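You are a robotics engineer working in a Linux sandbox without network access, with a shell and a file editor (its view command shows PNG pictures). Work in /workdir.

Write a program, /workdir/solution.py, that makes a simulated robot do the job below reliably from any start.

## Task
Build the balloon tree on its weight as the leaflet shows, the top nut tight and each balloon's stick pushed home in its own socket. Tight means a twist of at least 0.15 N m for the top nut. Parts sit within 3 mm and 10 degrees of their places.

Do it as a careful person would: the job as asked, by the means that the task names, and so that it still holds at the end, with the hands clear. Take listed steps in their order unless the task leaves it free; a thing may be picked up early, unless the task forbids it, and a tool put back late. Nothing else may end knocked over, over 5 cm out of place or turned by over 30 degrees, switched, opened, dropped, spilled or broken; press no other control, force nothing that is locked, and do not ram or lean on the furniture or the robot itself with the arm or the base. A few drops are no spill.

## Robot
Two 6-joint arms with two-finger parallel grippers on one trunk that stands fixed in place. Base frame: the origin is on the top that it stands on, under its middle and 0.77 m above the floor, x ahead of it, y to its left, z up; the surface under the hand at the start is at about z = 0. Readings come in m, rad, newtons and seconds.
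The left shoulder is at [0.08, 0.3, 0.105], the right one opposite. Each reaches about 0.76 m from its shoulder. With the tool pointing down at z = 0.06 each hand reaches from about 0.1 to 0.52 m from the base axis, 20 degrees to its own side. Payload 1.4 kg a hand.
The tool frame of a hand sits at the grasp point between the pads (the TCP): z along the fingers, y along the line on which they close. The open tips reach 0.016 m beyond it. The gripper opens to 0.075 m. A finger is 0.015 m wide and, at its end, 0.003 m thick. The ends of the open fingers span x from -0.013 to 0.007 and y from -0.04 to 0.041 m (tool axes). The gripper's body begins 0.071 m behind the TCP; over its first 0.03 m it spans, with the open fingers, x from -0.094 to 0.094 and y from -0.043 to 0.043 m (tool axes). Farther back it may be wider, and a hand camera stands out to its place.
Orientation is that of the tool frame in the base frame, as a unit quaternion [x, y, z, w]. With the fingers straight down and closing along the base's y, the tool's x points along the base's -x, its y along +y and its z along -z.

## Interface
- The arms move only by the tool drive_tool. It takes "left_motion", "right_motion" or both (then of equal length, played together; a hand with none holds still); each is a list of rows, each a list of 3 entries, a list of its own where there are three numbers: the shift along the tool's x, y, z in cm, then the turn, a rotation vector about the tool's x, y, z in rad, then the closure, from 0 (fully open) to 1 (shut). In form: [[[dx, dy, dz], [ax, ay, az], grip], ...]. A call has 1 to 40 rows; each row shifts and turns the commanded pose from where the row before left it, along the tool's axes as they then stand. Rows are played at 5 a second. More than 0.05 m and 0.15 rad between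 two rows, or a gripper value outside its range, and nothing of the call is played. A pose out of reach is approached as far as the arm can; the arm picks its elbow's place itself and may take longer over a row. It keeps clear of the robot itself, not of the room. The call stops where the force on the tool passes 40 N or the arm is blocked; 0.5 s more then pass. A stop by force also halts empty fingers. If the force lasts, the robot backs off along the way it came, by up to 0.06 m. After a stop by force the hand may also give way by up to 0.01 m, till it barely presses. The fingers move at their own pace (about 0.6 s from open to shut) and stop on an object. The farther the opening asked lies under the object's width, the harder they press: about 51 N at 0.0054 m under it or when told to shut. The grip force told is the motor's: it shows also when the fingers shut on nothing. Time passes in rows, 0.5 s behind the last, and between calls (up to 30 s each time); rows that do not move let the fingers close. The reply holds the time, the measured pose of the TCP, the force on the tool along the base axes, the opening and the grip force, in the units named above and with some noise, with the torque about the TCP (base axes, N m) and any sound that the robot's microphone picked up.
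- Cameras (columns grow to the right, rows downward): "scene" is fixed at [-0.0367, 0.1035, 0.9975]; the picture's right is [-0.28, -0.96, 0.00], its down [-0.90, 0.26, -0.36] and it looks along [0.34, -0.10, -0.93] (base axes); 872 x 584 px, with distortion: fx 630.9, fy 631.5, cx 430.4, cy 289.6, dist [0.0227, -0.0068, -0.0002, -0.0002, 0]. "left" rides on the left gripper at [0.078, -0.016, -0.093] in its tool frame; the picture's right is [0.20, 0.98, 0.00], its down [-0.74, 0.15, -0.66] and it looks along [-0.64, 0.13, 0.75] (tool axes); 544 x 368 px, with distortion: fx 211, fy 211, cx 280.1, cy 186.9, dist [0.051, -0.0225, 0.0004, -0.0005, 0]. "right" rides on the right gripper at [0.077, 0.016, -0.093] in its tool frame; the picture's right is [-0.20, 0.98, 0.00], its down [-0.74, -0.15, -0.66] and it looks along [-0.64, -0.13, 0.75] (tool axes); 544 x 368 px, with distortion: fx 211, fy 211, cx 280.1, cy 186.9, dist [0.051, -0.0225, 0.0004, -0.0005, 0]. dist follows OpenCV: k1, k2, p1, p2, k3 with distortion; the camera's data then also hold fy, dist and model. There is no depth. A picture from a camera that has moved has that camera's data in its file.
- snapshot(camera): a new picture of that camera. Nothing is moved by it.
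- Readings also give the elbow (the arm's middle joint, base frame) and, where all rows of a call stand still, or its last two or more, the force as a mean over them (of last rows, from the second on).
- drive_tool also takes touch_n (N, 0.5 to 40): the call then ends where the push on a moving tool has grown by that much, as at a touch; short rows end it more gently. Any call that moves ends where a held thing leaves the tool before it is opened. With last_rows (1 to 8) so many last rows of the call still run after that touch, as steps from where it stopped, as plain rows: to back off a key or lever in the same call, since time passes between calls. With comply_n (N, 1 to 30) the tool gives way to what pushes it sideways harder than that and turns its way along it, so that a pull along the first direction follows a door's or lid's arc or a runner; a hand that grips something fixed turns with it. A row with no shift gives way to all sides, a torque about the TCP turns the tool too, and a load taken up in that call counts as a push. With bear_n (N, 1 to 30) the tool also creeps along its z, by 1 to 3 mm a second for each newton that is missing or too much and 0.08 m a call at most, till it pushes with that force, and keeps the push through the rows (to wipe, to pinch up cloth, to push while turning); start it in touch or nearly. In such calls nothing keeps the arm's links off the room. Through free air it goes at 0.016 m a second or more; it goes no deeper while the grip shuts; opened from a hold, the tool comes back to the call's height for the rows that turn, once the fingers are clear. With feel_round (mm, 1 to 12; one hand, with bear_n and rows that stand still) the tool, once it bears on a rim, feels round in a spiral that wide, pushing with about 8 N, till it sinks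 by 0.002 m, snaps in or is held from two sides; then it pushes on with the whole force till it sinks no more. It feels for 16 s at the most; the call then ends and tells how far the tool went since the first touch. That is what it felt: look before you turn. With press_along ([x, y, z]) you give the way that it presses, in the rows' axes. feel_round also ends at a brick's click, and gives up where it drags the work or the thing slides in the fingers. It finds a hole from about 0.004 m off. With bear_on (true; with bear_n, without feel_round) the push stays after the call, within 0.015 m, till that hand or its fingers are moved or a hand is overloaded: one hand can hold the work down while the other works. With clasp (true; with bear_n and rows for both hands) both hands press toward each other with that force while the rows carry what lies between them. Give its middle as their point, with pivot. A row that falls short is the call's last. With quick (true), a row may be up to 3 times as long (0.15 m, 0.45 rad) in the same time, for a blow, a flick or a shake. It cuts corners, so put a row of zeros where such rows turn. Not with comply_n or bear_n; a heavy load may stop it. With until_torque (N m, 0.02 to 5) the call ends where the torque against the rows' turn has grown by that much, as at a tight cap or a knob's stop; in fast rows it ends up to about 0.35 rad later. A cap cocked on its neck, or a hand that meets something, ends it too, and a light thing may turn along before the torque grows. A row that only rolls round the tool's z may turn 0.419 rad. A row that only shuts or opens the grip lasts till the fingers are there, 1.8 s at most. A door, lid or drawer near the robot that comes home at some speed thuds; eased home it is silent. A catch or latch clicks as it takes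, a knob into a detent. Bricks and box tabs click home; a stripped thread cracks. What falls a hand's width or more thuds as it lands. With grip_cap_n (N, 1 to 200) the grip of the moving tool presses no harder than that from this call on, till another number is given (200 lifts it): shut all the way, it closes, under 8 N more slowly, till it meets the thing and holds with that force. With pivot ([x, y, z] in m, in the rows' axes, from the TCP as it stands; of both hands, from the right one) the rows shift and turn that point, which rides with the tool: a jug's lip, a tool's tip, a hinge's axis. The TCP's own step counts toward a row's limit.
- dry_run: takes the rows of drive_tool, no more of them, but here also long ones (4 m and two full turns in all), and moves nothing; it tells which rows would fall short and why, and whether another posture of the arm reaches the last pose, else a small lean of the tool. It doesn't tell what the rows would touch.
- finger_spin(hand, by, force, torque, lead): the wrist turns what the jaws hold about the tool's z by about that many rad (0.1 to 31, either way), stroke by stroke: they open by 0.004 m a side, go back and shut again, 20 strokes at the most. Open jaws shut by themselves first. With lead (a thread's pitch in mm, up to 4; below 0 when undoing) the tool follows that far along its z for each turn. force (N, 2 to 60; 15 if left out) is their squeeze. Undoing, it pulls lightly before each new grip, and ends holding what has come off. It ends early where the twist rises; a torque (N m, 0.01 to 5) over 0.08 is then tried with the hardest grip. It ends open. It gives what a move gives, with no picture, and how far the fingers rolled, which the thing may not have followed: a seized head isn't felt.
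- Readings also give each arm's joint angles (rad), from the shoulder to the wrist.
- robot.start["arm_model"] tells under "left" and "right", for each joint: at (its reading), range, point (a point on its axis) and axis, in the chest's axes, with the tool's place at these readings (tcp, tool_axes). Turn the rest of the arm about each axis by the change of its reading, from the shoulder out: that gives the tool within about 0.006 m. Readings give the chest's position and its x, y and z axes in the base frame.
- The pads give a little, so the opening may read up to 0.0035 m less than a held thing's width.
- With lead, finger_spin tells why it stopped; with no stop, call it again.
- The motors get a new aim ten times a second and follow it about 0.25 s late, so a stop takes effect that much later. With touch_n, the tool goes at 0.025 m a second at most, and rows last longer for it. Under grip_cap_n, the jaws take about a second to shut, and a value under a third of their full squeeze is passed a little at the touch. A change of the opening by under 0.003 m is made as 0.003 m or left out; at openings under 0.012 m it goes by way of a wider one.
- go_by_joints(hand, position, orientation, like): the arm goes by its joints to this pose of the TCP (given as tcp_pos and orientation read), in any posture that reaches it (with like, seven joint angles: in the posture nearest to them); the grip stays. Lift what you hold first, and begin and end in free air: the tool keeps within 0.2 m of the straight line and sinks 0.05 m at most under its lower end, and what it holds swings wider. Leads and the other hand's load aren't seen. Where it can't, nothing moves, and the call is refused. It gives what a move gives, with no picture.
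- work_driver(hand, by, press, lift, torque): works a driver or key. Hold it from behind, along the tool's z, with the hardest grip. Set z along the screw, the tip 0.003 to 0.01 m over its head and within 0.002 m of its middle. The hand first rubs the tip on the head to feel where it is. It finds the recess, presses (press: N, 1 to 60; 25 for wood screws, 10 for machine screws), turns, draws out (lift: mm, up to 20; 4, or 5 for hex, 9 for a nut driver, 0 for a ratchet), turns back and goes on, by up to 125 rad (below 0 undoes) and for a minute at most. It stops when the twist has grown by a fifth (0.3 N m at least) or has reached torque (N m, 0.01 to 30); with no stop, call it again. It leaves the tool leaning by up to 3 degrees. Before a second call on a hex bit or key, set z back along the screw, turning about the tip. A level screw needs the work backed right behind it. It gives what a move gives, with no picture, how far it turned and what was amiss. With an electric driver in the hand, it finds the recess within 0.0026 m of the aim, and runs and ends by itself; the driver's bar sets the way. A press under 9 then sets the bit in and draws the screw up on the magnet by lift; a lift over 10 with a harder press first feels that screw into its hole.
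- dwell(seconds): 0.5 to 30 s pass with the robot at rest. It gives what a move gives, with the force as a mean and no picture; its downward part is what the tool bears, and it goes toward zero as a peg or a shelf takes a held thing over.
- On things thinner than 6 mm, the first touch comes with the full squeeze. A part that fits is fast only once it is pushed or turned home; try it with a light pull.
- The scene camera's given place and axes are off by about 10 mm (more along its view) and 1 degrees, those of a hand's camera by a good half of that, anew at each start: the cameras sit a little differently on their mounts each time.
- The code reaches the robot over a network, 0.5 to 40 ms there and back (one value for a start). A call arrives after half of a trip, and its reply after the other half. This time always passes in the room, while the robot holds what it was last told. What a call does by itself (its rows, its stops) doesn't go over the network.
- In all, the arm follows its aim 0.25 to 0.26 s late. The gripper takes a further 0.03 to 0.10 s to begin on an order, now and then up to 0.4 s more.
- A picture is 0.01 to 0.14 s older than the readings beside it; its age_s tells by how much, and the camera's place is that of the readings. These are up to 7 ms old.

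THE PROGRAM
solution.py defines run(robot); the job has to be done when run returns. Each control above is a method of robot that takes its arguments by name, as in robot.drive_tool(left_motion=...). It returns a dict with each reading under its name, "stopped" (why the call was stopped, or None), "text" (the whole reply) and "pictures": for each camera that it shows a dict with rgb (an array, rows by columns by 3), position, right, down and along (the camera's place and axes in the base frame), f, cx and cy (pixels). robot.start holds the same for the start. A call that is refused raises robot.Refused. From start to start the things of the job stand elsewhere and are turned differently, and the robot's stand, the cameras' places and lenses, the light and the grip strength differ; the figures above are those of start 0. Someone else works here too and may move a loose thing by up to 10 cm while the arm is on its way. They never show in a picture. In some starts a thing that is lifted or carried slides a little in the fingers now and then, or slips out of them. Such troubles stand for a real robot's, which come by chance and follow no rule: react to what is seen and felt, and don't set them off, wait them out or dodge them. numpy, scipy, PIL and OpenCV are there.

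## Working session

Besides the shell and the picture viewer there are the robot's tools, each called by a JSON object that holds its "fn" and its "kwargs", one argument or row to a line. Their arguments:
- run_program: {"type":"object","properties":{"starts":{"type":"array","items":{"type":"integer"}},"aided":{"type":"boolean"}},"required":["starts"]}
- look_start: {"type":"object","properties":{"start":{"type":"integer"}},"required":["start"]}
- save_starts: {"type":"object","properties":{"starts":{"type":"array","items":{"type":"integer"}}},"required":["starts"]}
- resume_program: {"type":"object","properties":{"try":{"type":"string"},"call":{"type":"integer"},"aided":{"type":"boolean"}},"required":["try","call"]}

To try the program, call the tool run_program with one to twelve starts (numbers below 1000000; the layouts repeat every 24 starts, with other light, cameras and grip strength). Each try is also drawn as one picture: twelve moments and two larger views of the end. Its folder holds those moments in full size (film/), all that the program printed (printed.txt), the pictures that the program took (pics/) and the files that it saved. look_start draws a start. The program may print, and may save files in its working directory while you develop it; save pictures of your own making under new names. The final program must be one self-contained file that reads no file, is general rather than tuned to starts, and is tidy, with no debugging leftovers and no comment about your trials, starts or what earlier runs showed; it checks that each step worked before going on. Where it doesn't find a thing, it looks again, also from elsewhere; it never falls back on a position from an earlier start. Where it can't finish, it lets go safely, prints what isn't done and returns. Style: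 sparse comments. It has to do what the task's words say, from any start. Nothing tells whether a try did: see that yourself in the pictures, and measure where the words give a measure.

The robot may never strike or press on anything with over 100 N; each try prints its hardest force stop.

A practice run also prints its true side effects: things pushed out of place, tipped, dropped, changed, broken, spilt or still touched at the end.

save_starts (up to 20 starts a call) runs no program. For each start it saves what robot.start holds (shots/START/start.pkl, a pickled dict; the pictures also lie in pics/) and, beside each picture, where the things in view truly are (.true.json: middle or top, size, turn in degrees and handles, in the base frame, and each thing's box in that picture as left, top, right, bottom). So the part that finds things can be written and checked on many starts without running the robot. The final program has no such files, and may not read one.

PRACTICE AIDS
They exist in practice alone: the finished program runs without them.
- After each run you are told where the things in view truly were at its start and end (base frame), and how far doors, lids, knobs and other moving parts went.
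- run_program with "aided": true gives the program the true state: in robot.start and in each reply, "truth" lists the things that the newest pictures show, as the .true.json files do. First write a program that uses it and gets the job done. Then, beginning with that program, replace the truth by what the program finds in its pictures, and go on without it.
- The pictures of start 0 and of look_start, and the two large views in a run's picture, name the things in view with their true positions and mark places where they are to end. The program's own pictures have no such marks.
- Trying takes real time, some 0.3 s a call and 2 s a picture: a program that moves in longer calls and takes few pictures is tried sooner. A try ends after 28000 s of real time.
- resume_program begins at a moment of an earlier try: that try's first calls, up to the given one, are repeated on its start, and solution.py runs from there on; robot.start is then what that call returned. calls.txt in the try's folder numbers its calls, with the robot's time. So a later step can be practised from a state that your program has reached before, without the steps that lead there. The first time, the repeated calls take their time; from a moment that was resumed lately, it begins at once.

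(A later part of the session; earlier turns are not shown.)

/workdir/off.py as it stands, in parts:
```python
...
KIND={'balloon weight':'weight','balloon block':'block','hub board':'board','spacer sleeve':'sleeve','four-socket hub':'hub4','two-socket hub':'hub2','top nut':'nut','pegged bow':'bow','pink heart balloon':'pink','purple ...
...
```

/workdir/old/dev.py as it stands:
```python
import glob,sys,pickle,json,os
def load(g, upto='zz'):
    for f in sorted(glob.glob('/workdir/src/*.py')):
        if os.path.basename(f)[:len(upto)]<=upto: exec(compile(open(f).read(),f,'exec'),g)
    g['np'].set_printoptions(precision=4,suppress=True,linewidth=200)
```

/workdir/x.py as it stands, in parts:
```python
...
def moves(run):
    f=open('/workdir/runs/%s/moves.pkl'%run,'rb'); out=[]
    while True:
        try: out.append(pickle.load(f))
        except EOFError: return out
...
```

```bash
cd /workdir && sed -n 190,290p runs/048_start214/log.txt | cut -c1-260
```

```text
== ck #393 t632 cpu 92 wall 754
examine nut #394 t632
  look #400 r+r: weight 241/0.54
  gather (. . .) {'nut': 1} False -> nut[ 246 -176   32]/t90/1.49 missing {} #401 t648 
  look #401 r+r: nut 181/0.50 weight 241/0.54
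== ck #402 t650 cpu 94 wall 770
choose (<top nut>) (nut) ((False 0 14) (False 0.001 40)) -> (<top nut> nut left body/a-47/z0 [ 246 -176   32] None) #403 t650 
take left nut body/a-47/z0 [ 246 -176   32] 200 #403 t650
    look #407 l: nut 79/0.61 weight 218/0.45
    look #409 l: nut 73/0.53 weight 168/0.47
      #410 drive_tool: None | left hand out of reach, approached as far as the arm can: row 1 (row 1: the arm would meet the robot's body; short by 0.006 m and 0.017 rad)
      #412 drive_tool: None | left hand out of reach, approached as far as the arm can: row 1 (row 1: the arm would meet the robot's body; short by 0.012 m and 0.0 rad)
      #414 drive_tool: None | left hand out of reach, approached as far as the arm can: row 1 (row 1: the arm would meet the robot's body; short by 0.013 m and 0.035 rad)
    !! the fingers did not shut on the nut (in grip) #417 t671
== ck (trouble) #417 t671
recover  #417 t671
  locate weight -> False [283 -38   0] #422 t672 
== ck #423 t674 cpu 95 wall 788
examine nut #424 t674
  look #428 r+r: weight 384/0.62
  gather (. . .) {'nut': 1} False -> nut[ 247 -175   32]/t89/1.52 missing {} #429 t685 
  look #429 r+r: nut 139/0.58 weight 384/0.62
  look #431 r: nut 89/0.56 weight 209/0.66
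  look #433 r: nut 61/0.42 weight 178/0.42
  look #435 r: nut 53/0.39 weight 103/0.36
  look #437 r: nut 98/0.41 weight 43/0.25
== ck #438 t700 cpu 99 wall 818
choose (<top nut>) (nut) ((False 0 14) (False 0.001 40)) -> (<top nut> nut right body/a72/z0 [ 247 -176   32] None) #439 t700 
take right nut body/a72/z0 [ 247 -176   32] 200 #439 t700
    look #443 r: nut 63/0.53 weight 171/0.65
    look #445 r: nut 92/0.50 weight 150/0.61
  grip right nut body/a72/z0 [0 0 0] (right) 200 -> gap24.8 F[7 2 0] #449 t721 
look #452 r: nut 84/0.52 weight 175/0.60
load nut moved [ 0.1 -0.2  0.1 -0.4  1.6  0. ] gap24.8 F[-1  1 -4]
fetched block 0/0.00 board 58/0.60
== ck #453 t725 cpu 100 wall 836
choose (<top nut>) (nut) ((False 0 14) (False 0.001 40)) -> (<top nut> nut right held/a0/z0 None None) #453 t725 
put right <top nut> #453 t725
  look #460 l+l+r: nut 184/0.52 weight 110/0.55
  look #460 l+l+r: nut 183/0.52 weight 110/0.55
  look #460 l+l+r: nut 184/0.52 weight 110/0.55
  look #460 l+l+r: nut 183/0.52 weight 110/0.55
  load nut moved [-0.5  0.   0.8 -0.2  0.  -0.7] gap24.8 F[-1  1  4]
    look #464 l+r: nut 126/0.50 weight 23/0.29
    look #468 l+r: nut 112/0.52 weight 20/0.28
  line_up right <top nut> [0 0 0] (left right) -> rel[-0.4  0.1 12.1 -0.  -0.7  0.2] gap24.8 F[1 0 2] #468 t751 
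    feel_in False -0.1,0.1,1.5 -0.1,0.2,-0.2 -0.3,0.1,-0.5 -0.4,0.1,-0.8 -0.5,-0.2,-0.7 -1.0,0.2,-0.5 -0.8,0.4,-0.9 -0.1,0.4,1.4 0.9,0.3,0.8 -0.5,-0.2,-0.7 -0.9,-0.2,-0.7 -0.5,-0.2,-0.7 0.1,-0.4,0.3 0.8,-0.3,0.5 -1.3,0.2,0.8 -0.7,0.8,2.1 0.0,0.7,0.4 -0.2,-0.0,
  slide_home right <top nut> [0 0 0] (left right) -> False rel[ 2.6  0.8 11.1 -0.1  0.4  1.4] gap24.8 F[-1 -3  3] #490 t768 
  look #498 l+l+l+r: nut 259/0.50 weight 177/0.67
  look #498 l+l+l+r: nut 259/0.48 weight 177/0.67
  look #498 l+l+l+r: nut 256/0.49 weight 177/0.67
  look #498 l+l+l+r: nut 255/0.50 weight 177/0.67
  load nut moved [-0.1  0.   0.  -0.4 -0.6 -0. ] gap24.8 F[ 1  0 -4]
    look #506 l+r: nut 116/0.42 weight 82/0.59
    look #509 l+r: nut 115/0.43 weight 82/0.60
  line_up right <top nut> [0 0 0] (left right) -> rel[ 0.1  0.  14.8 -0.1 -0.4  0.5] gap24.8 F[ 1 -2  2] #509 t788 
    feel_in False 0.2,-0.0,4.2 0.3,0.2,2.4 0.3,0.2,-0.1 0.2,0.3,-0.6 -0.3,-0.1,-0.6 -0.4,-0.3,-0.6 0.3,0.3,1.8 1.3,0.6,0.8 0.1,-0.2,-0.2 -0.0,-0.3,-0.2 0.0,0.4,-0.2 0.1,0.6,-0.7 -0.6,-0.1,-0.7 -0.3,-0.1,-0.6 0.8,0.4,0.3 1.7,0.6,0.4 -0.9,0.3,1.5 -1.6,-0.1,1.0 -
  slide_home right <top nut> [0 0 0] (left right) -> False rel[ 1.   2.1 11.6 -0.7  0.1 -1. ] gap24.8 F[1 5 0] #531 t805 
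  look #539 l+l+l+r: nut 282/0.55 weight 94/0.53
  look #539 l+l+l+r: nut 282/0.55 weight 94/0.52
  look #539 l+l+l+r: nut 281/0.54 weight 94/0.53
  look #539 l+l+l+r: nut 280/0.55 weight 94/0.53
  load nut moved [-0.1  0.1  0.4  0.2  0.3  0.3] gap24.8 F[ 0  1 -4]
    look #544 l+r: nut 137/0.51 weight 19/0.31
  line_up right <top nut> [0 0 0] (left right) -> rel[-0.2 -0.2 14.8 -0.1 -0.3 -0.3] gap24.8 F[ 1 -1  3] #544 t823 
    feel_in False -0.1,-0.3,4.2 -0.3,-0.4,3.1 -0.1,-0.7,0.3 -0.3,-0.9,0.2 -0.2,-0.9,0.6 0.4,-0.8,0.2 0.7,-0.7,0.1 0.4,-0.9,-0.0 0.6,-0.2,0.5 0.4,-0.2,-0.3 -0.8,-0.6,-1.0 -0.9,-0.9,-1.0 -1.1,-0.4,-0.3 0.2,0.5,-0.3 -0.7,1.3,0.8 -1.6,2.1,0.7 -1.4,2.0,0.9 -0.4,1.8
  slide_home right <top nut> [0 0 0] (left right) -> False rel[-0.4  1.3 10.4 -1.1  0.4 -2.5] gap24.8 F[ 2 -1  3] #566 t840 
  !! the top nut does not go in (in put) #567 t842
== ck (trouble) #567 t842
recover  #567 t842
  locate weight -> False [283 -38   0] #572 t843 
  set_down right #572 t843
== ck #578 t857 cpu 116 wall 1011
examine nut #579 t857
  look #584 r+r: 
  gather (. . .) {'nut': 1} False -> nut[ 246 -395   13]/t90/1.44 missing {} #585 t868 
  look #585 r+r: nut 178/0.52
== ck #586 t870 cpu 118 wall 1023
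choose (<top nut>) (nut) ((False 0 14) (False 0.001 40)) -> (<top nut> nut right body/a72/z0 [ 246 -395   13] None) #587 t870 
take right nut body/a72/z0 [ 246 -395   13] 200 #587 t870
    look #590 r: nut 63/0.37
    look #592 r: nut 91/0.41
  grip right nut body/a72/z0 [0 0 0] (right) 200 -> gap24.8 F[ 0 -1  2] #595 t880 
look #598 r: nut 83/0.33
look #598 r: nut 70/0.26
load nut moved [-0.5 -0.3 -0.1  0.   0.5 -0.2] gap24.8 F[ 0  0 -4]
fetched block 0/0.00 board 29/0.36
== ck #599 t884 cpu 118 wall 1035
choose (<top nut>) (nut) ((False 0 14) (False 0.001 40)) -> (<top nut> nut right held/a2/z0 None None) #599 t884 
put right <top nut> #599 t884
  look #606 l+l+r: nut 260/0.50 weight 127/0.49
  look #606 l+l+r: nut 246/0.51 weight 127/0.49
  look #606 l+l+r: nut 257/0.51 weight 127/0.49
  look #606 l+l+r: nut 247/0.52 weight 127/0.49
  load nut moved [-0.3 -0.1  0.7 -0.2 -0.9  0.7] gap24.8 F[-1  0  2]
    look #614 l+r: nut 134/0.44 weight 108/0.47
  line_up right <top nut> [0 0 0] (left right) -> rel[ 0.3  0.7 12.1 -0.   0.5  1.3] gap24.8 F[-1  0 -2] #614 t921 
    feel_in True 0.1,0.7,1.5 -0.2,0.3,-0.7 -0.5,-0.2,-3.2 gap24.8 F[-4 -3 -1] #616 t923
    sink right <top nut> [0 0 0] 0.0072 1 -> True rel[-0.1 -0.4  7.2 -0.1 -0.1  0. ] gap24.8 F[ 5 -1  4] #617 t924 
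    look #619 l+r: nut 116/0.43 weight 103/0.47
    look #619 l+r: nut 105/0.47 weight 103/0.47
```

```bash
cd /workdir && cat src/j_watch.py && grep -n "nut" src/f_find.py src/c_models.py | head -40
```

```text
# ---------------------------------------------------------------- keeping track of things

SURVEY = np.array([[0.32, -0.25, 1.96, 1.33, 0.91, 1.94], [-0.84, -0.1, 1.82, 1.28, 0.76, 1.89], [0.39, -0.32, 1.73, 1.45, 1.61, 0.79],
                   [0.6, -0.02, 1.57, 1.16, 2.18, 1.93], [1.29, -0.39, 1.76, 1.45, 1.79, 0.88], HOME, [0.04, -0.53, 1.87, 1.32, 1.49, -1.4],
                   [0.65, -0.17, 1.85, 1.37, 2.21, -1.9], [1.26, -0.53, 2.15, 1.32, 2.35, -1.4], [-0.74, -0.21, 1.62, 1.43, 1.5, -1.79]])
WEIGHT_ROOM = limb(drum(0.1, 0, 0.1, 0.13, 8))
ON_ROD = ('sleeve', 'hub4', 'hub2')
STAR = np.vstack([np.zeros(3), np.eye(3), -np.eye(3)])


def attitudes_of_tool(hand, toward, n):
    """Random turns of the tool, of the kind that the arm can take up near a point."""
    q = RNG.uniform([-0.6, 0, 0, 1.1, 0.35, -1.9], [0.6, 0, 0, 3.3, 2.8, 1.9], (n, 6))
    q[:, 0] += heading(apply(mirrored(hand, pose(None, -BASE)), toward) * [1, -1 if hand == 'left' else 1, 1])
    return fk(hand, q)[:, :3, :3]


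def sharpness(eye, point, axis):
    """How well a picture from the eye pins the point down in each direction; a stick along the axis shows little along itself."""
    v = unit(point - eye)
    along = axis - (v @ axis)[..., None] * v
    blind = 0.95 * v[..., None] * v[..., None, :] + 0.75 * along[..., None] * along[..., None, :]
    return (np.eye(3) - blind) / np.maximum(norm(point - eye), 0.11)[..., None, None] ** 2


def seen_share(eye, point, bodies, size):
    P = point + 0.4 * size * STAR + size * unit(eye - point)
    hidden = np.zeros(len(P), bool)
    for shape, T in bodies:
        hidden |= shape.hides((eye - T[:3, 3]) @ T[:3, :3], (P - T[:3, 3]) @ T[:3, :3])
    return 1 - hidden.mean()


class Watcher(Rig):
    """Finds the things, and checks on them."""

    def sweep(self, hand, postures):
        aims = [self.arms[hand].aim]
        for q in postures:
            aims += eased(hand, aims[-1], q)
        if self.play(hand, aims[1:] + aims[-1:])['stopped']:
            raise Setback('the %s arm was held up' % hand)

    def survey(self):
        for hand in HANDS:
            self.sweep(hand, [HOME, PARK])
        scene = self.snap('scene')
        for _ in range(3):
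            shots = [scene]
            for hand in HANDS:
                for q in SURVEY:
                    self.sweep(hand, [q])
                    shots.append(self.snap(hand))
                self.sweep(hand, [PARK])
            scene = self.snap('scene')
            if not changed(shots[0], scene):
                break
        self.gains = read_table(self.world, shots)
        self.block, self.board, self.weight, self.leaflet = self.world.things
        for thing in self.world.things:
            thing.sure = True
        self.gather(shots)

    def parts(self, kinds=NEEDED):
        return [thing for thing in self.world.things if thing.kind in kinds]

    def tree(self):
        return [thing for thing in self.world.things if self.weight in (thing, thing.parent)]

    def missing(self):
        return {kind: n - len(self.parts([kind])) for kind, n in NEEDED.items() if len(self.parts([kind])) < n}

    def gather(self, shots, wanted=None, deck=False, **options):
        """Add those of the missing parts to the world that the shots show, on the boards, the table or also the weight's deck."""
        known, found = self.bodies(HANDS), []
        for kind, worth, T, sigma in find_parts(wanted or self.missing(), shots, known, known[:2 + deck], **options):
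            found.append(self.world.add(kind, T, np.zeros(6)))
            self.world.reset(found[-1], None, T, doubt(kind, T, sigma / 2))
            found[-1].worth, found[-1].sure = worth, kind in BALLOONS and T[2, 2] > 0.95 and worth > 1
        return found

    def lose(self, thing):
        self.world.things.remove(thing)

    def look(self, cameras, things=()):
        return self.heed(self.study([self.snap(camera) for camera in cameras], things))

    def heed(self, lost):
        for thing in lost:
            thing.sure = False
        if self.weight in lost:
            raise Setback('the weight is not where it was')
        return lost

    def study(self, shots, things):
        """Refine the estimate; gives the things that the shots don't show where they should be."""
        things = list(dict.fromkeys([*things, self.block, self.board, *self.tree()]))
        memo, lost = self.world.memo(), []
        while True:
            things = [thing for thing in things if thing not in lost and thing.parent not in lost]
            edges = self.world.absorb(shots, things)
            for thing in things:
                own = [e for (_, key), e in edges.items() if key is thing]
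                thing.seen, thing.agreement = sum(e.count for e in own), agreement(own)
            amiss = [t for t in things if t.seen > 25 and t.agreement < 0.2 * t.seen / (t.seen + 20)
                     and not (t.parent is self.weight and t.kind in ON_ROD)]
            if not amiss:
                return lost
            lost += amiss
            self.world.recall(memo)

    def eye(self, hand):
        return (self.tool(hand) @ self.world.mount[hand])[:3, 3]

    def vantage(self, hand, point, eyes=(), keep_off=(), facing=None, axis=np.zeros(3), level=False):
        """A posture from which the hand's camera adds most to what the eyes see of the point, or None."""
        n, mount, here = 4000, self.world.mount[hand], self.posture(hand)
        room, bodies = self.room(hand, gap=NARROW), self.bodies((hand,))
        room.bodies += keep_off
        known = sum(sharpness(eye, point, axis) for eye in eyes) + np.eye(3)
        size = 0.006 if level else 0.013 if axis.any() else 0.022

        def best(q):
            C = room.tool(q) @ mount
            x, y, z = apply(inv(C), point[None])[:, 0].T
            ok = (np.abs(x) < 0.75 * z) & (-y > 0.1 * z) & (-y < 0.6 * z) & (z > 0.1) & (room.margin(q) > 0.15) & (q[:, 0] < 1.9)
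            ok[ok] = room.clearance(q[ok]) > 0.018
            q, places = q[ok], C[ok, :3, 3]
            blur = np.sum(np.linalg.inv(known + sharpness(places, point, axis)) * (np.eye(3) - 0.9 * np.outer(axis, axis)), (1, 2))
            cost = np.log(blur) + np.minimum(norm(q - here), 0.1) + 0.06 * norm(q - here)
            cost += 6 * level * np.maximum(unit(places - point) @ axis - 0.25, 0)
            targets = np.broadcast_to(point, places.shape)
            if facing is not None:
                along = unit(places - point) @ facing
                cost = cost - 3 * np.log(np.minimum(np.abs(along) / norm(facing), 0.8) + 0.05)
                targets = point + np.sign(along)[:, None] * facing
            return q[sorted(np.argsort(cost)[:50], key=lambda i: cost[i] - 3 * seen_share(places[i], targets[i], bodies, size))[:6]]

        ray = unit(np.c_[RNG.uniform(-0.7, 0.7, n), RNG.uniform(-0.55, -0.15, n), np.ones(n)])
        spot = apply(mount, ray * RNG.uniform(0.13, 0.38, (n, 1)))
        R = attitudes_of_tool(hand, point, n)
        q, margin = room.solve(pose(R, point - (R @ spot[..., None])[..., 0]))
        q = best(np.vstack([here, q[margin > 0.15]]))
        for spread in (0.15, 0.07):
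            q = best(np.vstack([q, np.repeat(q, 60, 0) + RNG.normal(size=(60 * len(q), 6)) * spread * [0.5, 1, 1, 1, 1, 2]]))
        return q[0] if len(q) else None

    def observe(self, hand, point, *arguments, **options):
        """Bring the hand's camera to a vantage, if there is one that it can get to."""
        for _ in range(2):
            q = self.vantage(hand, point, *arguments, **options)
            if q is not None:
                if self.arms[hand].gap > NARROW + 0.004:
                    self.set_free_gap(hand, NARROW)
                route = self.way_to(hand, q, (0.02, 0.014))
                if route:
                    self.travel(hand, q, route)
                    return True
        return False

    def close_up(self, point, shots, facing=None):
        """One more shot of a point, by the nearer hand if it can."""
        for hand in HANDS[::1 if point[1] > 0 else -1]:
            if not self.held(hand) and self.observe(hand, point, [shot.C[:3, 3] for shot in shots], facing=facing):
                return [self.snap(hand)]
        return []

    def examine(self, thing):
        """Look at a loose part from close by, and fit it afresh."""
        shots = []
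        for least in (0.7, 0.85):
            point = apply(thing.T, heart_of(thing.kind))
            for _ in range(2):
                shots += self.close_up(point, shots)
            self.study(shots[-2:], [])
            self.lose(thing)
            deck = bool(floor_height(point, [(self.weight.shape, self.weight.T)]))
            found = self.gather(shots + [self.snap('scene')], {thing.kind: 1}, deck, least=least, guesses=[thing.T],
                                low=point[:2] - 0.12, high=point[:2] + 0.12)
            if not found:
                self.refuted.append((thing.kind, point))
                raise Setback('the %s is not where it was' % thing.kind)
            thing = found[0]
            if thing.worth > 1.1 and norm(apply(thing.T, heart_of(thing.kind)) - point) < 0.03:
                break
        self.study(shots, found)
        for _ in range(4 if thing.kind == 'nut' else 0):
            vote = socket_side(thing.T, shots, self.bodies((*HANDS, thing)))
            if vote < 0:
                self.world.reset(thing, None, thing.T @ pose(rx(PI)), self.world.cov[thing.at, thing.at].diagonal() * np.eye(6))
            if abs(vote) > 0.25:
                break
            shots = self.close_up(thing.T[:3, 3], shots, thing.T[:3, 2] * NUT / 2) + shots
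            self.study(shots[:1], found)
        thing.sure = True

    def tour(self):
        """Shots of the whole table, taken with heed to what stands on it."""
        shots = []
        for hand in HANDS:
            self.travel(hand, PARK)
        for hand in HANDS:
            for q in SURVEY:
                if self.room(hand).clearance(q)[0] > 0.03:
                    self.travel(hand, q)
                    shots.append(self.snap(hand))
            self.travel(hand, PARK)
        return shots + [self.snap('scene')]

    def locate(self, base):
        """Make sure of where the weight or a board stands; tells whether it has moved."""
        before = base.T
        riders = [t for t in self.parts() if t.parent is None and floor_height(apply(t.T, heart_of(t.kind)), [(base.shape, before)]) > 0]
        self.world.loosen(base, 9 * NUDGED)
        for attempt in range(3):
            shots = self.tour() if attempt == 2 else [self.snap(camera) for camera in ('scene', *HANDS)]
            if base in self.study(shots, []) or base.seen < 40:
                near = np.linspace(-0.12, 0.12, 9)
                T = find_standing(base.kind, shots, before[0, 3] + near, before[1, 3] + near, heading(before[:3, 0]) + 5 * near)[0]
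                self.world.reset(base, None, T, np.diag(np.square([0.008, 0.008, 0, 0, 0, 0.06])))
                if base in self.study(shots, []) or base.agreement < 0.3:
                    base.T = before
                    self.unknown = [(WEIGHT_ROOM, before)] * (base is self.weight)
                    for hand in HANDS:
                        self.travel(hand, PARK)
                    continue
            self.unknown, base.sure = [], True
            moved = differ(base.kind, before, base.T, 0.006, 0.05)
            for thing in riders if moved else []:
                T = base.T @ inv(before) @ thing.T
                self.world.reset(thing, None, T, doubt(thing.kind, T, SEATED / 2))
            return moved
        raise Setback('the %s cannot be found' % base.kind)

    def take_stock(self):
        """Check on all loose parts, and look for the missing ones."""
        shots = self.tour()
        for thing in self.study(shots, [thing for thing in self.parts() if thing.parent is None]):
            if thing.kind in NEEDED and thing.parent is None:
                self.lose(thing)
        self.gather(shots, but=self.refuted)
        if self.missing():
            self.gather(shots, deck=True, least=0.95, but=self.refuted, low=self.weight.T[:2, 3] - 0.1, high=self.weight.T[:2, 3] + 0.1)
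src/f_find.py:6:BODY_PAINT = {'purple': 'purple', 'teal': 'teal', 'pink': 'pink', 'star': 'gold', 'bow': 'red', 'nut': 'rose',
src/f_find.py:8:NEEDED = {'purple': 2, 'teal': 2, 'pink': 2, 'star': 1, 'bow': 1, 'nut': 1, 'hub4': 1, 'hub2': 1, 'sleeve': 2}
src/f_find.py:9:RESTING = {'sleeve': (0, 90), 'nut': (0, 90), 'bow': (0, 39, 129, 180), 'hub2': (0, 90, 180), 'hub4': (0, 180)}
src/f_find.py:308:    """Positive if the nut's socket is on the +z end of the pose: its hole is grey inside, the threaded one dark red."""
src/c_models.py:73:def nut_shape():
src/c_models.py:149:          'leaflet': leaflet_shape(), 'sleeve': sleeve_shape(), 'nut': nut_shape(), 'bow': bow_shape(), 'peg': peg_shape(),
```

```bash
cd /workdir && cat pv.py && ls runs/048_start214 | head -30 && ls runs/048_start214/pics | sed -n '1,400p' | awk -F_ '$1>=425 && $1<=500' | grep png | tr '\n' ' '
```

```text
import sys,cv2,glob,os,numpy as np; from mont import mont
run,a,b=sys.argv[1],int(sys.argv[2]),int(sys.argv[3]); cams=sys.argv[4] if len(sys.argv)>4 else 'lrs'
T={int(l.split()[0]):l.split()[1] for l in open('runs/%s/calls.txt'%run)}
fs=sorted((int(os.path.basename(f).split('_')[0]),f) for f in glob.glob('runs/%s/pics/*.png'%run))
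fs=[(n,f) for n,f in fs if a<=n<=b and os.path.basename(f).split('_')[1][0] in cams]
print([n for n,f in fs]); step=int(np.ceil(len(fs)/20)); ims=[]
for n,f in fs[::step]:
    i=cv2.imread(f); c=os.path.basename(f).split('_')[1][0]
    if c!='s': i=i[::-1,::-1]
    i=cv2.resize(np.ascontiguousarray(i),(390,262),interpolation=cv2.INTER_AREA); cv2.putText(i,'%d%s %ss'%(n,c,T.get(n)),(4,18),0,.6,(0,255,255),2); ims.append(i)
mont(ims,4,'v/a.png')
calls.txt
ck.txt
ck0090.pkl
ck0127.pkl
ck0135.pkl
ck0142.pkl
ck0149.pkl
ck0163.pkl
ck0197.pkl
ck0210.pkl
ck0239.pkl
ck0248.pkl
ck0263.pkl
ck0290.pkl
ck0304.pkl
ck0342.pkl
ck0349.pkl
ck0363.pkl
ck0393.pkl
ck0402.pkl
ck0417.pkl
ck0423.pkl
ck0438.pkl
ck0453.pkl
ck0567.pkl
ck0578.pkl
ck0586.pkl
ck0599.pkl
ck0626.pkl
ck0753.pkl
```

```bash
cd /workdir && ls runs/048_start214/ | tail -20; ls runs/048_start214/pics | head; ls runs/048_start214/pics | wc -l; sed -n 300,335p src/f_find.py; sed -n 70,85p src/c_models.py; cat vw.py
```

```text
raw_955l.pkl
raw_958l.pkl
raw_959r.pkl
raw_960l.pkl
raw_961r.pkl
raw_963l.pkl
raw_964r.pkl
raw_96r.pkl
raw_971l.pkl
raw_972r.pkl
raw_977l.pkl
raw_979l.pkl
raw_980r.pkl
raw_983l.pkl
raw_984r.pkl
raw_98r.pkl
raw_994l.pkl
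raw_995r.pkl
raw_9l.pkl
solution.py
000_left.json
000_left.png
000_right.json
000_right.png
000_scene.json
000_scene.png
004_scene.json
004_scene.png
006_left.json
006_left.png
800
        uv, depth, inside = shot.project(P)
        if inside.all() and not shot.hidden(P[:1], shot.bodies)[0]:
            light = shot.colours(uv).sum(1) + 0.03
            dips.append(np.clip(1 - light[0] / np.median(light[1:]), 0, 1) * min(1, shot.f[0] / depth[0] / 1000))
    return sum(dips)


def socket_side(T, shots, bodies):
    """Positive if the nut's socket is on the +z end of the pose: its hole is grey inside, the threaded one dark red."""
    vote = 0
    for shot in shots:
        end = np.sign((shot.C[:3, 3] - T[:3, 3]) @ T[:3, 2])
        z = end * NUT / 2
        core, face = (apply(T, np.vstack([circle(r, z, 12) for r in radii])) for radii in ((0.0007, 0.0016), (0.0065, 0.009)))
        sight = shot.C[:3, 3] - core.mean(0)
        worth = end * unit(sight) @ T[:3, 2] * (0.15 / max(norm(sight), 0.12)) ** 3
        if worth > 0.25 and shot.project(face)[2].all() and not shot.hidden(np.vstack([core, face[:12]]), shot.bodies + bodies).any():
            (r0, g0, _), (r1, g1, _) = (np.median(shot.colours(shot.project(P)[0]), 0) for P in (core, face))
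            vote += end * worth * np.clip(0.85 - (r0 - g0) / (r0 + g0 + 0.04) * (r1 + g1 + 0.04) / max(r1 - g1, 0.03), -0.6, 0.6)
    return vote


def changed(before, after):
    """Whether something besides the robot has moved between two pictures of the scene camera."""
    a, b = (cv2.GaussianBlur(shot.rgb * shot.gain, (0, 0), 1.5) for shot in (before, after))
    robot = cv2.dilate(((before.codes < 0) | (after.codes < 0)).astype(np.uint8), np.ones((45, 45)))
    moved = (np.abs(a - b * a.mean() / b.mean()).max(2) > 0.12) & (robot == 0)
    return ndimage.binary_opening(moved, np.ones((4, 4))).sum() > 40


def shift_by_colours(world, shots, at, scale, n=160):
    """Move some of the unknowns toward where the colours in the shots suit the things best."""
    dx, score = np.zeros((n, len(world.cov))), np.zeros(n)
    dx[:, at] = scale * RNG.multivariate_normal(np.zeros(len(at)), world.cov[np.ix_(at, at)], n)
    for shot in shots:
        frames, camera = world.aim(shot)
    return s.done(len(sockets))


def nut_shape():
    s = Shape(0.002).solid(drum(0.0127, -NUT / 2, 0.0127, NUT / 2), 'rose', 2e-4, probes=24)
    s.outline(circle(0.0032, NUT / 2, 12), EZ, 'rose')
    return s.outline(circle(0.0042, NUT / 2, 12), EZ, 'rose', at=pose(rx(PI))).done(0)


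PEG = 0.0125


def bow_shape():
    s = Shape(0.002).solid(np.vstack([square(0.014, 0), square(0.014, 0.0015)]), 'plain', probes=0)
    s.probe(brick(*[np.linspace(-0.011, 0.011, 4)] * 2, [0]), -EZ, 'white')
    s.solid(drum(0.003, -PEG, 0.003, 0.001, 12), 'plain', probes=0).probe([[0, 0, -0.011], [0, 0, -0.006]], -EZ, 'white')
import sys,cv2; from mont import mont
run=sys.argv[1]; ims=[cv2.imread('runs/%s/look_%s.jpg'%(run,k)) for k in sys.argv[2:]]
n=len(ims); s=.72 if n<=4 else .48
mont([cv2.resize(i,None,fx=s,fy=s,interpolation=cv2.INTER_AREA) for i in ims],2 if n<=4 else 3,'v/a.png')
```

```bash
cd /workdir && ls runs/048_start214/ | grep -E '^look_' | sed 's/look_//; s/.jpg//' | sort -n | awk '$1>=395 && $1<=620' | tr '\n' ' '; sed -n 80,140p x.py | cut -c1-240
```

```text
397r 400r 407l 409l 421l 422r 426r 428r 431r 433r 435r 437r 443r 445r 452r 457l 459l 460r 463l 464r 467l 468r 493l 495l 497l 498r 505l 506r 508l 509r 534l 536l 538l 539r 543l 544r 571l 572r 582r 584r 590r 592r 598r 603l 605l 606r 613l 614r 618l 619r _do=Handler.draw_out
def draw_out(s,h,foot,depth):
    n=s.robot.n; T=s.tool(h); r=_do(s,h,foot,depth); say('draw_out',r,'steps',s.robot.n-n,((apply(s.tool(h),foot)-apply(T,foot))*1e3).round(1),arm(s,h),now(s)); return r
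Handler.draw_out=draw_out
_sf=Rig.set_free_gap
def set_free_gap(s,h,gap):
    n=s.robot.n; T=s.tool(h)
    try: _sf(s,h,gap)
    except Setback as e: say('!! %s (in set_free_gap) %s'%(e,now(s))); e.told=1; raise
    if s.robot.n>n+1: say('backed off',h,((s.tool(h)-T)[:3,3]*1e3).round(),now(s))
Rig.set_free_gap=set_free_gap
_rx=Rig.relax
def relax(s,h):
    q={k:a.q for k,a in s.arms.items()}; _rx(s,h); d=[np.abs(a.q-q[k]).max() for k,a in s.arms.items()]
    if max(d)>.012: say('relax moved',h,np.round(d,3),now(s))
Rig.relax=relax
_ft=Handler.fetch
def fetch(s,h,t,g,T):
    _ft(s,h,t,g,T); say('fetched block %d/%.2f board %d/%.2f'%(s.block.seen,s.block.agreement,s.board.seen,s.board.agreement))
Handler.fetch=fetch
wrap_method('grip',False,lambda s,r,h,t,*a:arm(s,h))
wrap_method('tighten',False,lambda s,r,h,idle:'%s Mz %s'%(r,[l[2][h+'_wrist_torque'][2] for l in s.robot.log[-12:]]))
wrap_method('turn_nut',False,lambda s,r,*a:'%.2f'%r)
_cl=Handler.check_load
def check_load(s,h,*a,**k):
    t=s.held(h); T=t.T
    try: _cl(s,h,*a,**k)
    finally: say('load',t.kind,'moved',(untwist(t.T@inv(T))*U).round(1),arm(s,h))
Handler.check_load=check_load
_study=Watcher.study
def study(s,shots,things):
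    if s.robot is None: return _study(s,shots,things)
    lost=_study(s,shots,things); shown=list(dict.fromkeys([*things,*s.tree(),*lost]))
    if shots and shots[0].camera!='scene' or lost:
        say('look #%d %s:'%(s.robot.n,'+'.join(x.camera[0] for x in shots)),' '.join('%s %d/%.2f%s'%(t.kind,t.seen,t.agreement,'!'*(t in lost)) for t in shown if t.seen and (t in things or t in lost or t is s.weight or t.agreement<.15 and t
    for x in shots if PICS[0] and len(shots)<5 else []:
        if x.camera=='scene' and not lost: continue
        es=[]; B=s.bodies(HANDS)+[(t.shape,s.where(t)) for t in s.world.things if t.parent in HANDS]
        for t in shown:
            T=s.where(t); e=Edges(x,t.shape,T,x.bodies+[b for b in B if norm(b[1]-T).max()>1e-9])
            if e.count>2: e.place(T); e.search(np.full(e.count,1.5)); es.append(e)
        cv2.imwrite('look_%s.jpg'%x.n,draw(x,es,2 if x.camera!='scene' else 1.25))
    return lost
Watcher.study=study
_snap=Rig.snap
def snap(s,c):
    x=_snap(s,c); x.n='%d%s'%(s.robot.n,c[0])
    pickle.dump((x.n,c,x.stance,x.f,x.centre,x.k,x.gain,cv2.imencode('.png',x.rgb,[cv2.IMWRITE_PNG_COMPRESSION,1])[1]),open('raw_%s.pkl'%x.n,'wb')); return x
def raw(run,n):
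    n,c,st,f,ce,k,gain,png=pickle.load(open('/workdir/runs/%s/raw_%s.pkl'%(run,n),'rb'))
    x=Shot(c,dict(rgb=cv2.imdecode(png,1),f=f[0],fy=f[1],cx=ce[0],cy=ce[1],dist=k,along=EZ,right=EX,position=0*EZ),st); x.gain,x.n=gain,n; return x
_play=Rig.play
def play(s,h,aims,**o):
    a=s.arms[h]; q0,a0,w0,n0=a.q,a.aim,a.way,s.robot.n; r=_play(s,h,aims,**o)
    pickle.dump(dict(n=s.robot.n,n0=n0,h=h,q0=q0,a0=a0,w0=w0,aims=np.array(aims),q=a.q,F=a.force,M=r[h+'_wrist_torque'],gap=a.gap,t=r['t'],by=[f.name for f in traceback.extract_stack(limit=9) if 'sol.py' in f.filename][::-1],truth=r.get('tr
Rig.play=play
def moves(run):
    f=open('/workdir/runs/%s/moves.pkl'%run,'rb'); out=[]
    while True:
        try: out.append(pickle.load(f))
        except EOFError: return out
```

```bash
cd /workdir && export OMP_NUM_THREADS=1 OPENBLAS_NUM_THREADS=1 && cat > t117.py <<'E'
from x import *
M=moves('048_start214')
last=None
for m in M:
    if m['truth'] and 395<m['n']<625:
        for t in m['truth']:
            if KIND.get(t['name'])=='nut':
                s=str({k:t[k] for k in t if k not in('box','name')})
                if s!=last: print(m['n'],s[:300]); last=s
E
python t117.py | head -30; python vw.py 048_start214 397r 400r 426r 428r 431r 433r 435r 437r 443r
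```

```text
(no output)
```

View /workdir/v/a.png

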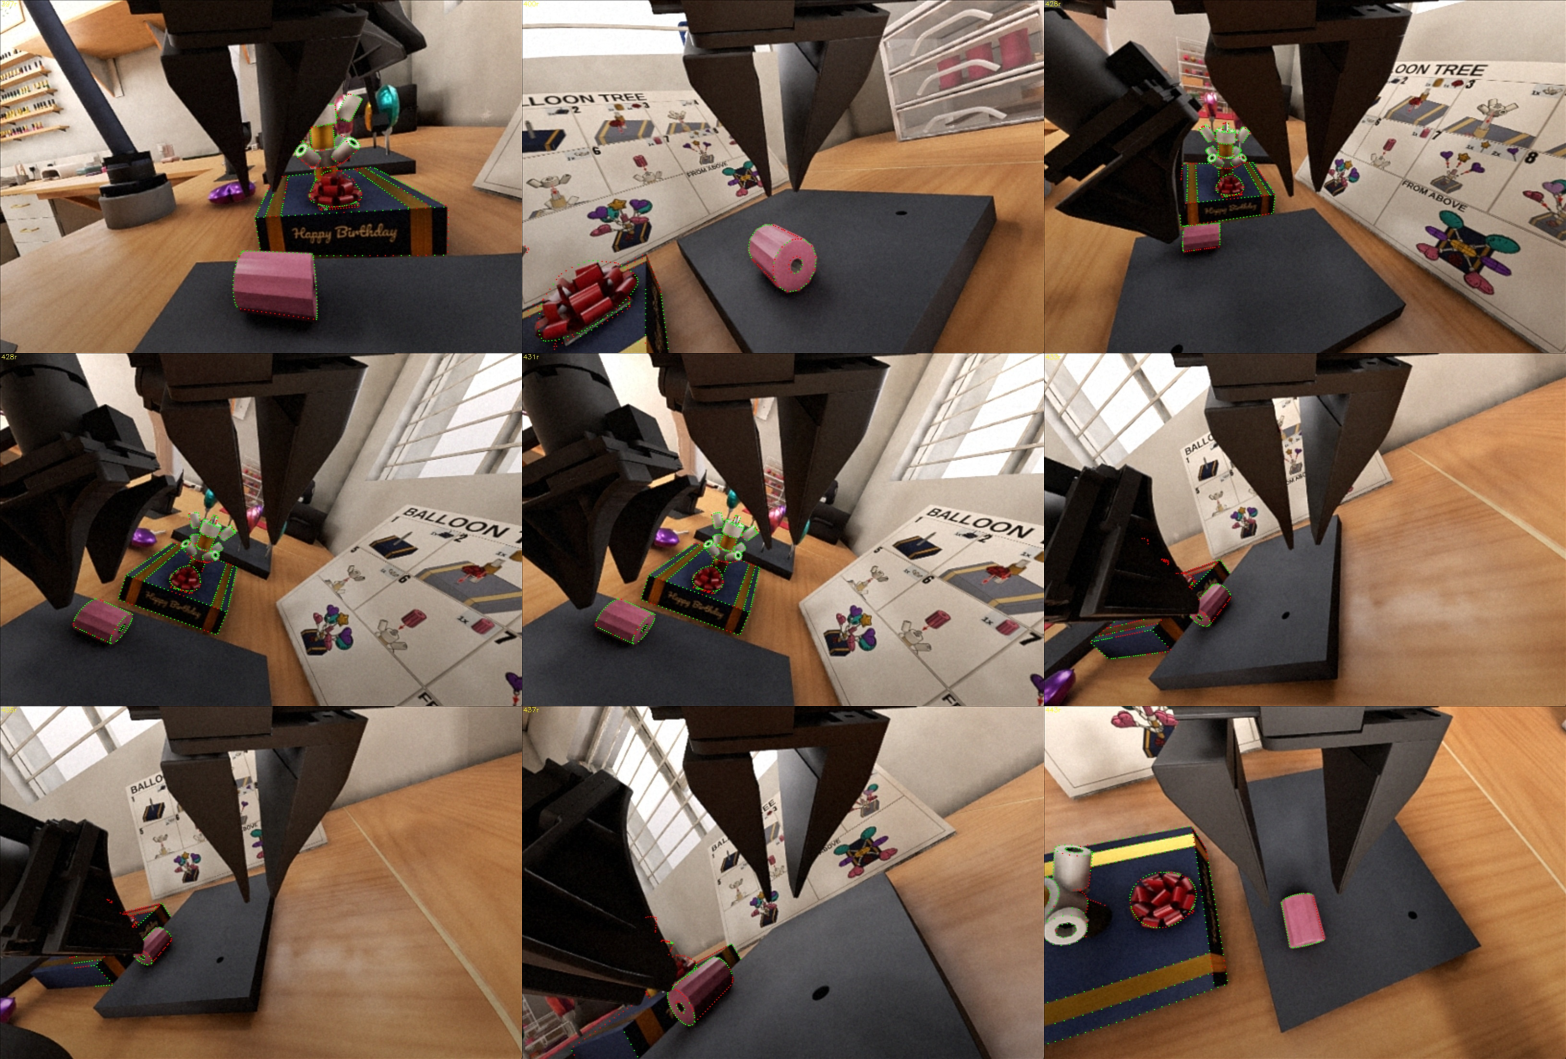

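```bash
cd /workdir && sed -n '88,112p;455,475p;515,545p' runs/048_start220/log.txt | cut -c1-260; echo; tail -3 runs/048_start215/log.txt | cut -c1-200; grep -n -B3 -A6 'weight is not' runs/048_start215/printed.txt | head -20
```

```text
  look #171 l: bow 123/0.34 weight 197/0.75
  look #171 l: bow 127/0.36 weight 197/0.75
  load bow moved [ 0.1 -0.  -0.4 -0.6 -0.4  0.4] gap37.2 F[-5 -2 -5]
  look #174 l+r: bow 179/0.43 weight 200/0.75
  look #174 l+r: bow 182/0.43 weight 200/0.75
  look #174 l+r: bow 186/0.44 weight 200/0.75
  look #174 l+r: bow 197/0.43 weight 200/0.75
  look #174 l+r: bow 195/0.58 weight 200/0.74
  load bow moved [  -8.7   -1.4    4.6  -28.     0.3 -142.9] gap37.2 F[-6 -2 -4]
    look #176 l+r: bow 195/0.59 weight 200/0.75
    !! the right arm cannot reach there (in grip) #176 t287
== ck (trouble) #177 t290
recover  #177 t290
  locate weight -> False [304  42   0] #182 t292 
== ck #183 t293 cpu 54 wall 388
choose (<bow>) (bow) ((False 0 14) (False 0.001 40)) -> (<bow> bow left held/a166/z0 None (dome/a-35/z8 [396 -45 191])) #183 t293 
hand_over left dome/a-35/z8 [396 -45 191] #183 t293
  look #186 l: bow 134/0.60 weight 15/0.37
  load bow moved [ 0.   0.1 -0.  -0.1 -0.2 -0.2] gap37.0 F[1 1 4]
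  look #189 l+r: bow 194/0.59 weight 84/0.44
  look #189 l+r: bow 193/0.58 weight 84/0.44
  look #189 l+r: bow 192/0.58 weight 84/0.44
  look #189 l+r: bow 192/0.58 weight 84/0.44
  look #189 l+r: bow 200/0.38 weight 84/0.45
  load bow moved [ 0.2  0.  -0.3 -0.1  0.1  0.1] gap37.0 F[0 2 3]
  look #766 l+l: weight 41/0.32
  gather (. . .) {'teal': 1} False -> teal[325 533  25]/t92/1.36 missing {} #767 t1203 
  look #771 l+l: weight 146/0.48
  gather (. . . . .) {'teal': 1} False -> teal[331 540   9]/t85/1.61 missing {} #772 t1208 
  look #772 l+l+l+l: teal 202/0.69 weight 180/0.47
== ck #773 t1211 cpu 151 wall 1356
choose (<right teal balloon> <left teal balloon> <left pink heart> <right pink heart>) (pink pink teal teal) ((False 0 14) (False 0.001 40)) -> (<right pink heart> pink right body/a72/z106 [276 365   5] None) #774 t1211 
take right pink body/a72/z106 [276 365   5] 6 #774 t1211
  !! the right arm was held up (in take) #780 t1229
== ck (trouble) #780 t1229
recover  #780 t1229
  locate weight -> False [304  43   0] #785 t1231 
== ck #786 t1232 cpu 153 wall 1374
choose (<right teal balloon> <left teal balloon> <left pink heart> <right pink heart>) (pink pink teal teal) ((False 0 14) (False 0.001 40)) -> (<right pink heart> pink right body/a72/z106 [276 365   5] None) #787 t1232 
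take right pink body/a72/z106 [276 365   5] 6 #787 t1232
    look #790 r: pink 120/0.57
    look #792 r: pink 115/0.58
  grip right pink body/a72/z106 [-1  1  0] (right) 6 -> gap32.2 F[ -4 -13  -1] #794 t1242 
draw_out True steps 6 [ 0.   1.  18.2] gap31.9 F[ 3  8 -1] #800 t1247
look #803 r: pink 87/0.55
load pink moved [-0.3 -0.2 -0.1 -2.5  4.5 -0.1] gap31.2 F[ -5 -17  -3]
  grip right teal body/a108/z103 [0 0 0] (left right) -> gap30.7 F[-2  0  1] #867 t1345 
  look #872 l+r: teal 203/0.61
  look #872 l+r: teal 204/0.61
  look #872 l+r: teal 200/0.62
  load teal moved [-0.5  0.  -0.8 -0.6 -0.9 -0. ] gap30.7 F[-2  0  1]
== ck #873 t1350 cpu 168 wall 1516
choose (<right teal balloon> <left teal balloon> <left pink heart>) (teal) ((False 0 14) (False 0.001 40)) -> (<right teal balloon> teal right held/a107/z0 None None) #873 t1350 
put right <right teal balloon> #873 t1350
  look #882 l+l+r: teal 230/0.57 weight 181/0.64
  look #882 l+l+r: teal 233/0.56 weight 181/0.64
  look #882 l+l+r: teal 230/0.56 weight 181/0.64
  load teal moved [-0.1 -0.   0.4 -0.5 -0.3 -0.2] gap30.7 F[ -1 -10  -2]
  !! the teal has slid in the fingers (in put) #882 t1384
== ck (trouble) #883 t1389
recover  #883 t1389
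  locate weight -> False [304  43   0] #888 t1390 
== ck #889 t1392 cpu 174 wall 1567
choose (<right teal balloon> <left teal balloon> <left pink heart>) (teal) ((False 0 14) (False 0.001 40)) -> (<right teal balloon> teal right held/a106/z0 None (stick/a-119/z32 [313 -92 279])) #889 t1392 
hand_over right stick/a-119/z32 [313 -92 279] #889 t1392
  look #892 r: teal 97/0.56 weight 120/0.57
  load teal moved [ 0.2 -0.  -0.4  0.  -0.1  0.3] gap30.7 F[ 0 -2  3]
  look #896 l+r: teal 207/0.65 weight 127/0.58
  look #896 l+r: teal 208/0.65 weight 127/0.58
  look #896 l+r: teal 208/0.65 weight 127/0.58
  load teal moved [ 0.1 -0.1  0.3  0.3  0.  -0. ] gap30.7 F[-2 -2  2]
    look #898 l+r: teal 208/0.64 weight 128/0.57
    look #901 l+r: teal 210/0.63 weight 131/0.56
  grip left teal stick/a-119/z32 [0 0 0] (left right) -> gap4.8 F[1 0 1] #905 t1426 
  look #910 l+r: teal 158/0.65 weight 156/0.60
  look #910 l+r: teal 156/0.64 weight 156/0.60
  look #910 l+r: teal 159/0.64 weight 156/0.60

  backed off right [  5. -21.  33.] #1306 t2027
  look #1310 l+r+s: weight 121/0.62
stand_down  #1310 t2034
1:Setback: the weight is not where it was
2-undone [] #1312 t2037 cpu 234 rss 283
```

```bash
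cd /workdir && export OMP_NUM_THREADS=1 OPENBLAS_NUM_THREADS=1 && cat > t117.py <<'E'
from x import *
M=moves('048_start220')
for m in M:
    if 772<m['n']<792:
        print(m['n0'],m['n'],m['h'],m['by'][:4],'t%.0f'%m['t'],'q0',m['q0'].round(2),'aim',m['aims'][-1].round(2),'q',m['q'].round(2),m['F'].round(),len(m['aims']))
E
python t117.py; sed -n 775,786p runs/048_start220/calls.txt | cut -c1-200; tail -32 runs/048_start215/log.txt | cut -c1-200; cat runs/048_start215/printed.txt | cut -c1-200
```

```text
774 775 left ['follow', 'travel', 'make_room', 'take'] t1216 q0 [-0.39  0.51  1.38  1.15  1.27 -1.31] aim [-0.81 -0.39  1.63  1.22  1.61  0.03] q [-0.8  -0.39  1.62  1.21  1.59  0.02] [2. 2. 5.] 17
775 776 right ['set_gap', 'set_free_gap', 'take', 'fetch'] t1217 q0 [0.46 0.19 1.7  1.02 0.85 1.76] aim [0.46 0.21 1.69 1.04 0.83 1.77] q [0.46 0.19 1.7  1.03 0.85 1.76] [-5. -1. -2.] 1
776 778 right ['follow', 'travel', 'reach', 'take'] t1227 q0 [0.46 0.19 1.7  1.03 0.85 1.76] aim [ 1.3   0.75  1.3  -0.13  1.71  0.03] q [ 1.31  0.73  1.3  -0.14  1.7   0.04] [-0. -2.  2.] 43
779 780 right ['follow', 'travel', 'reach', 'take'] t1229 q0 [ 1.31  0.73  1.3  -0.14  1.7   0.04] aim [ 1.33  0.51  1.16 -0.19  1.6   0.06] q [ 1.32  0.54  1.17 -0.17  1.61  0.04] [-0. -1. -3.] 6
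787 788 left ['follow', 'travel', 'make_room', 'take'] t1234 q0 [-0.8  -0.39  1.62  1.21  1.59  0.02] aim [-0.81 -0.37  1.6   1.18  1.59 -0.  ] q [-0.8  -0.38  1.61  1.2   1.59  0.01] [-1. -3. -5.] 4
788 789 right ['follow', 'travel', 'reach', 'take'] t1237 q0 [ 1.32  0.53  1.17 -0.17  1.61  0.04] aim [ 1.3   0.75  1.3  -0.13  1.71  0.03] q [ 1.31  0.73  1.28 -0.14  1.7   0.04] [-1. -0.  2.] 7
790 791 right ['follow', 'glide', 'grip', 'take'] t1238 q0 [ 1.31  0.73  1.28 -0.14  1.7   0.04] aim [ 1.29  0.85  1.12 -0.09  1.66  0.01] q [ 1.3   0.82  1.15 -0.12  1.67  0.02] [ -5. -13.  -1.] 3
775 1216.0 s drive_tool
776 1216.9 s drive_tool
777 1225.5 s drive_tool
778 1226.7 s drive_tool
779 1227.4 s go_by_joints
780 1229.1 s drive_tool
781 1229.8 s go_by_joints
782 1230.6 s go_by_joints
783 1230.6 s snapshot
784 1230.6 s snapshot
785 1230.7 s snapshot
786 1232.0 s dwell
  look #1256 l+r: pink 98/0.53
  load pink moved [ 0.5 -0.1 -0.  -0.6 -0.3  0.3] gap4.4 F[5 0 4]
    look #1258 l+r: pink 97/0.53
    look #1261 l+r: pink 94/0.51
  grip right pink body/a-35/z106 [0 0 0] (left right) -> gap30.9 F[-8 -6 -1] #1264 t1965 
  look #1269 l+r: pink 108/0.48
  look #1269 l+r: pink 108/0.49
  look #1269 l+r: pink 106/0.48
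  load pink moved [ 0.5  0.  -0.4 -0.7 -0.1  1.1] gap30.9 F[-8 -5  0]
== ck #1270 t1971 cpu 223 wall 2086
choose (<left pink heart>) (pink) ((False 0 14) (False 0.001 40)) -> (<left pink heart> pink right held/a36/z0 None None) #1270 t1971 
put right <left pink heart> #1270 t1971
  look #1277 l+l+r: pink 174/0.55 weight 407/0.60
  look #1277 l+l+r: pink 174/0.56 weight 407/0.60
  look #1277 l+l+r: pink 174/0.56 weight 407/0.60
  load pink moved [-0.7  0.   0.1  0.3  0.  -0.4] gap30.9 F[4 0 3]
    look #1281 l+r: pink 110/0.49 weight 253/0.57
  line_up right <left pink heart> [0 0 0] (left right) -> rel[-0.4 -0.2 23.  -0.4  0.1  0.8] gap30.9 F[4 1 2] #1281 t1996 
    feel_in True -0.4,-0.2,5.0 1.8,1.8,2.4 -1.4,-0.6,1.1 -1.1,-0.6,0.7 0.2,0.8,-0.8 1.0,0.1,-1.9 0.9,0.2,-3.4 0.4,0.0,-8.0 gap30.9 F[ 0 -1  2] #1288 t2001
    sink right <left pink heart> [0 0 0] 0 1 -> True rel[ 1.1  0.   0.3  0.  -0.3 -0.2] gap30.9 F[ 0 -3  5] #1289 t2003 
    look #1293 l+r: pink 107/0.49 weight 260/0.56
    look #1293 l+r: pink 108/0.49 weight 260/0.56
    look #1293 l+r: pink 108/0.50 weight 260/0.56
    load pink moved [ 0.3  0.1  0.2 -0.2 -1.  -0.3] gap30.9 F[-2 -1  0]
  slide_home right <left pink heart> [0 0 0] (left right) -> True rel[-0.3 -0.7  0.4 -0.2  0.6 -0.3] gap30.9 F[-2 -1  0] #1293 t2005 
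  look #1299 l+r: pink 127/0.46 weight 256/0.54
  -> off [  0.3  -0.2  -0.2  -4.1  -2.3 176.3] TRUE weight [258, -26, 64] y9.0 t0 | pink [317, -70, 109] y-150.0 t54 | pink [214, -85, 110] y-14.0 t54  cpu9
== ck #1300 t2013 cpu 232 wall 2152
look_over  #1301 t2013
  backed off right [  5. -21.  33.] #1306 t2027
  look #1310 l+r+s: weight 121/0.62
stand_down  #1310 t2034
Setback: the weight is not where it was
undone [] #1312 t2037 cpu 234 rss 283
```

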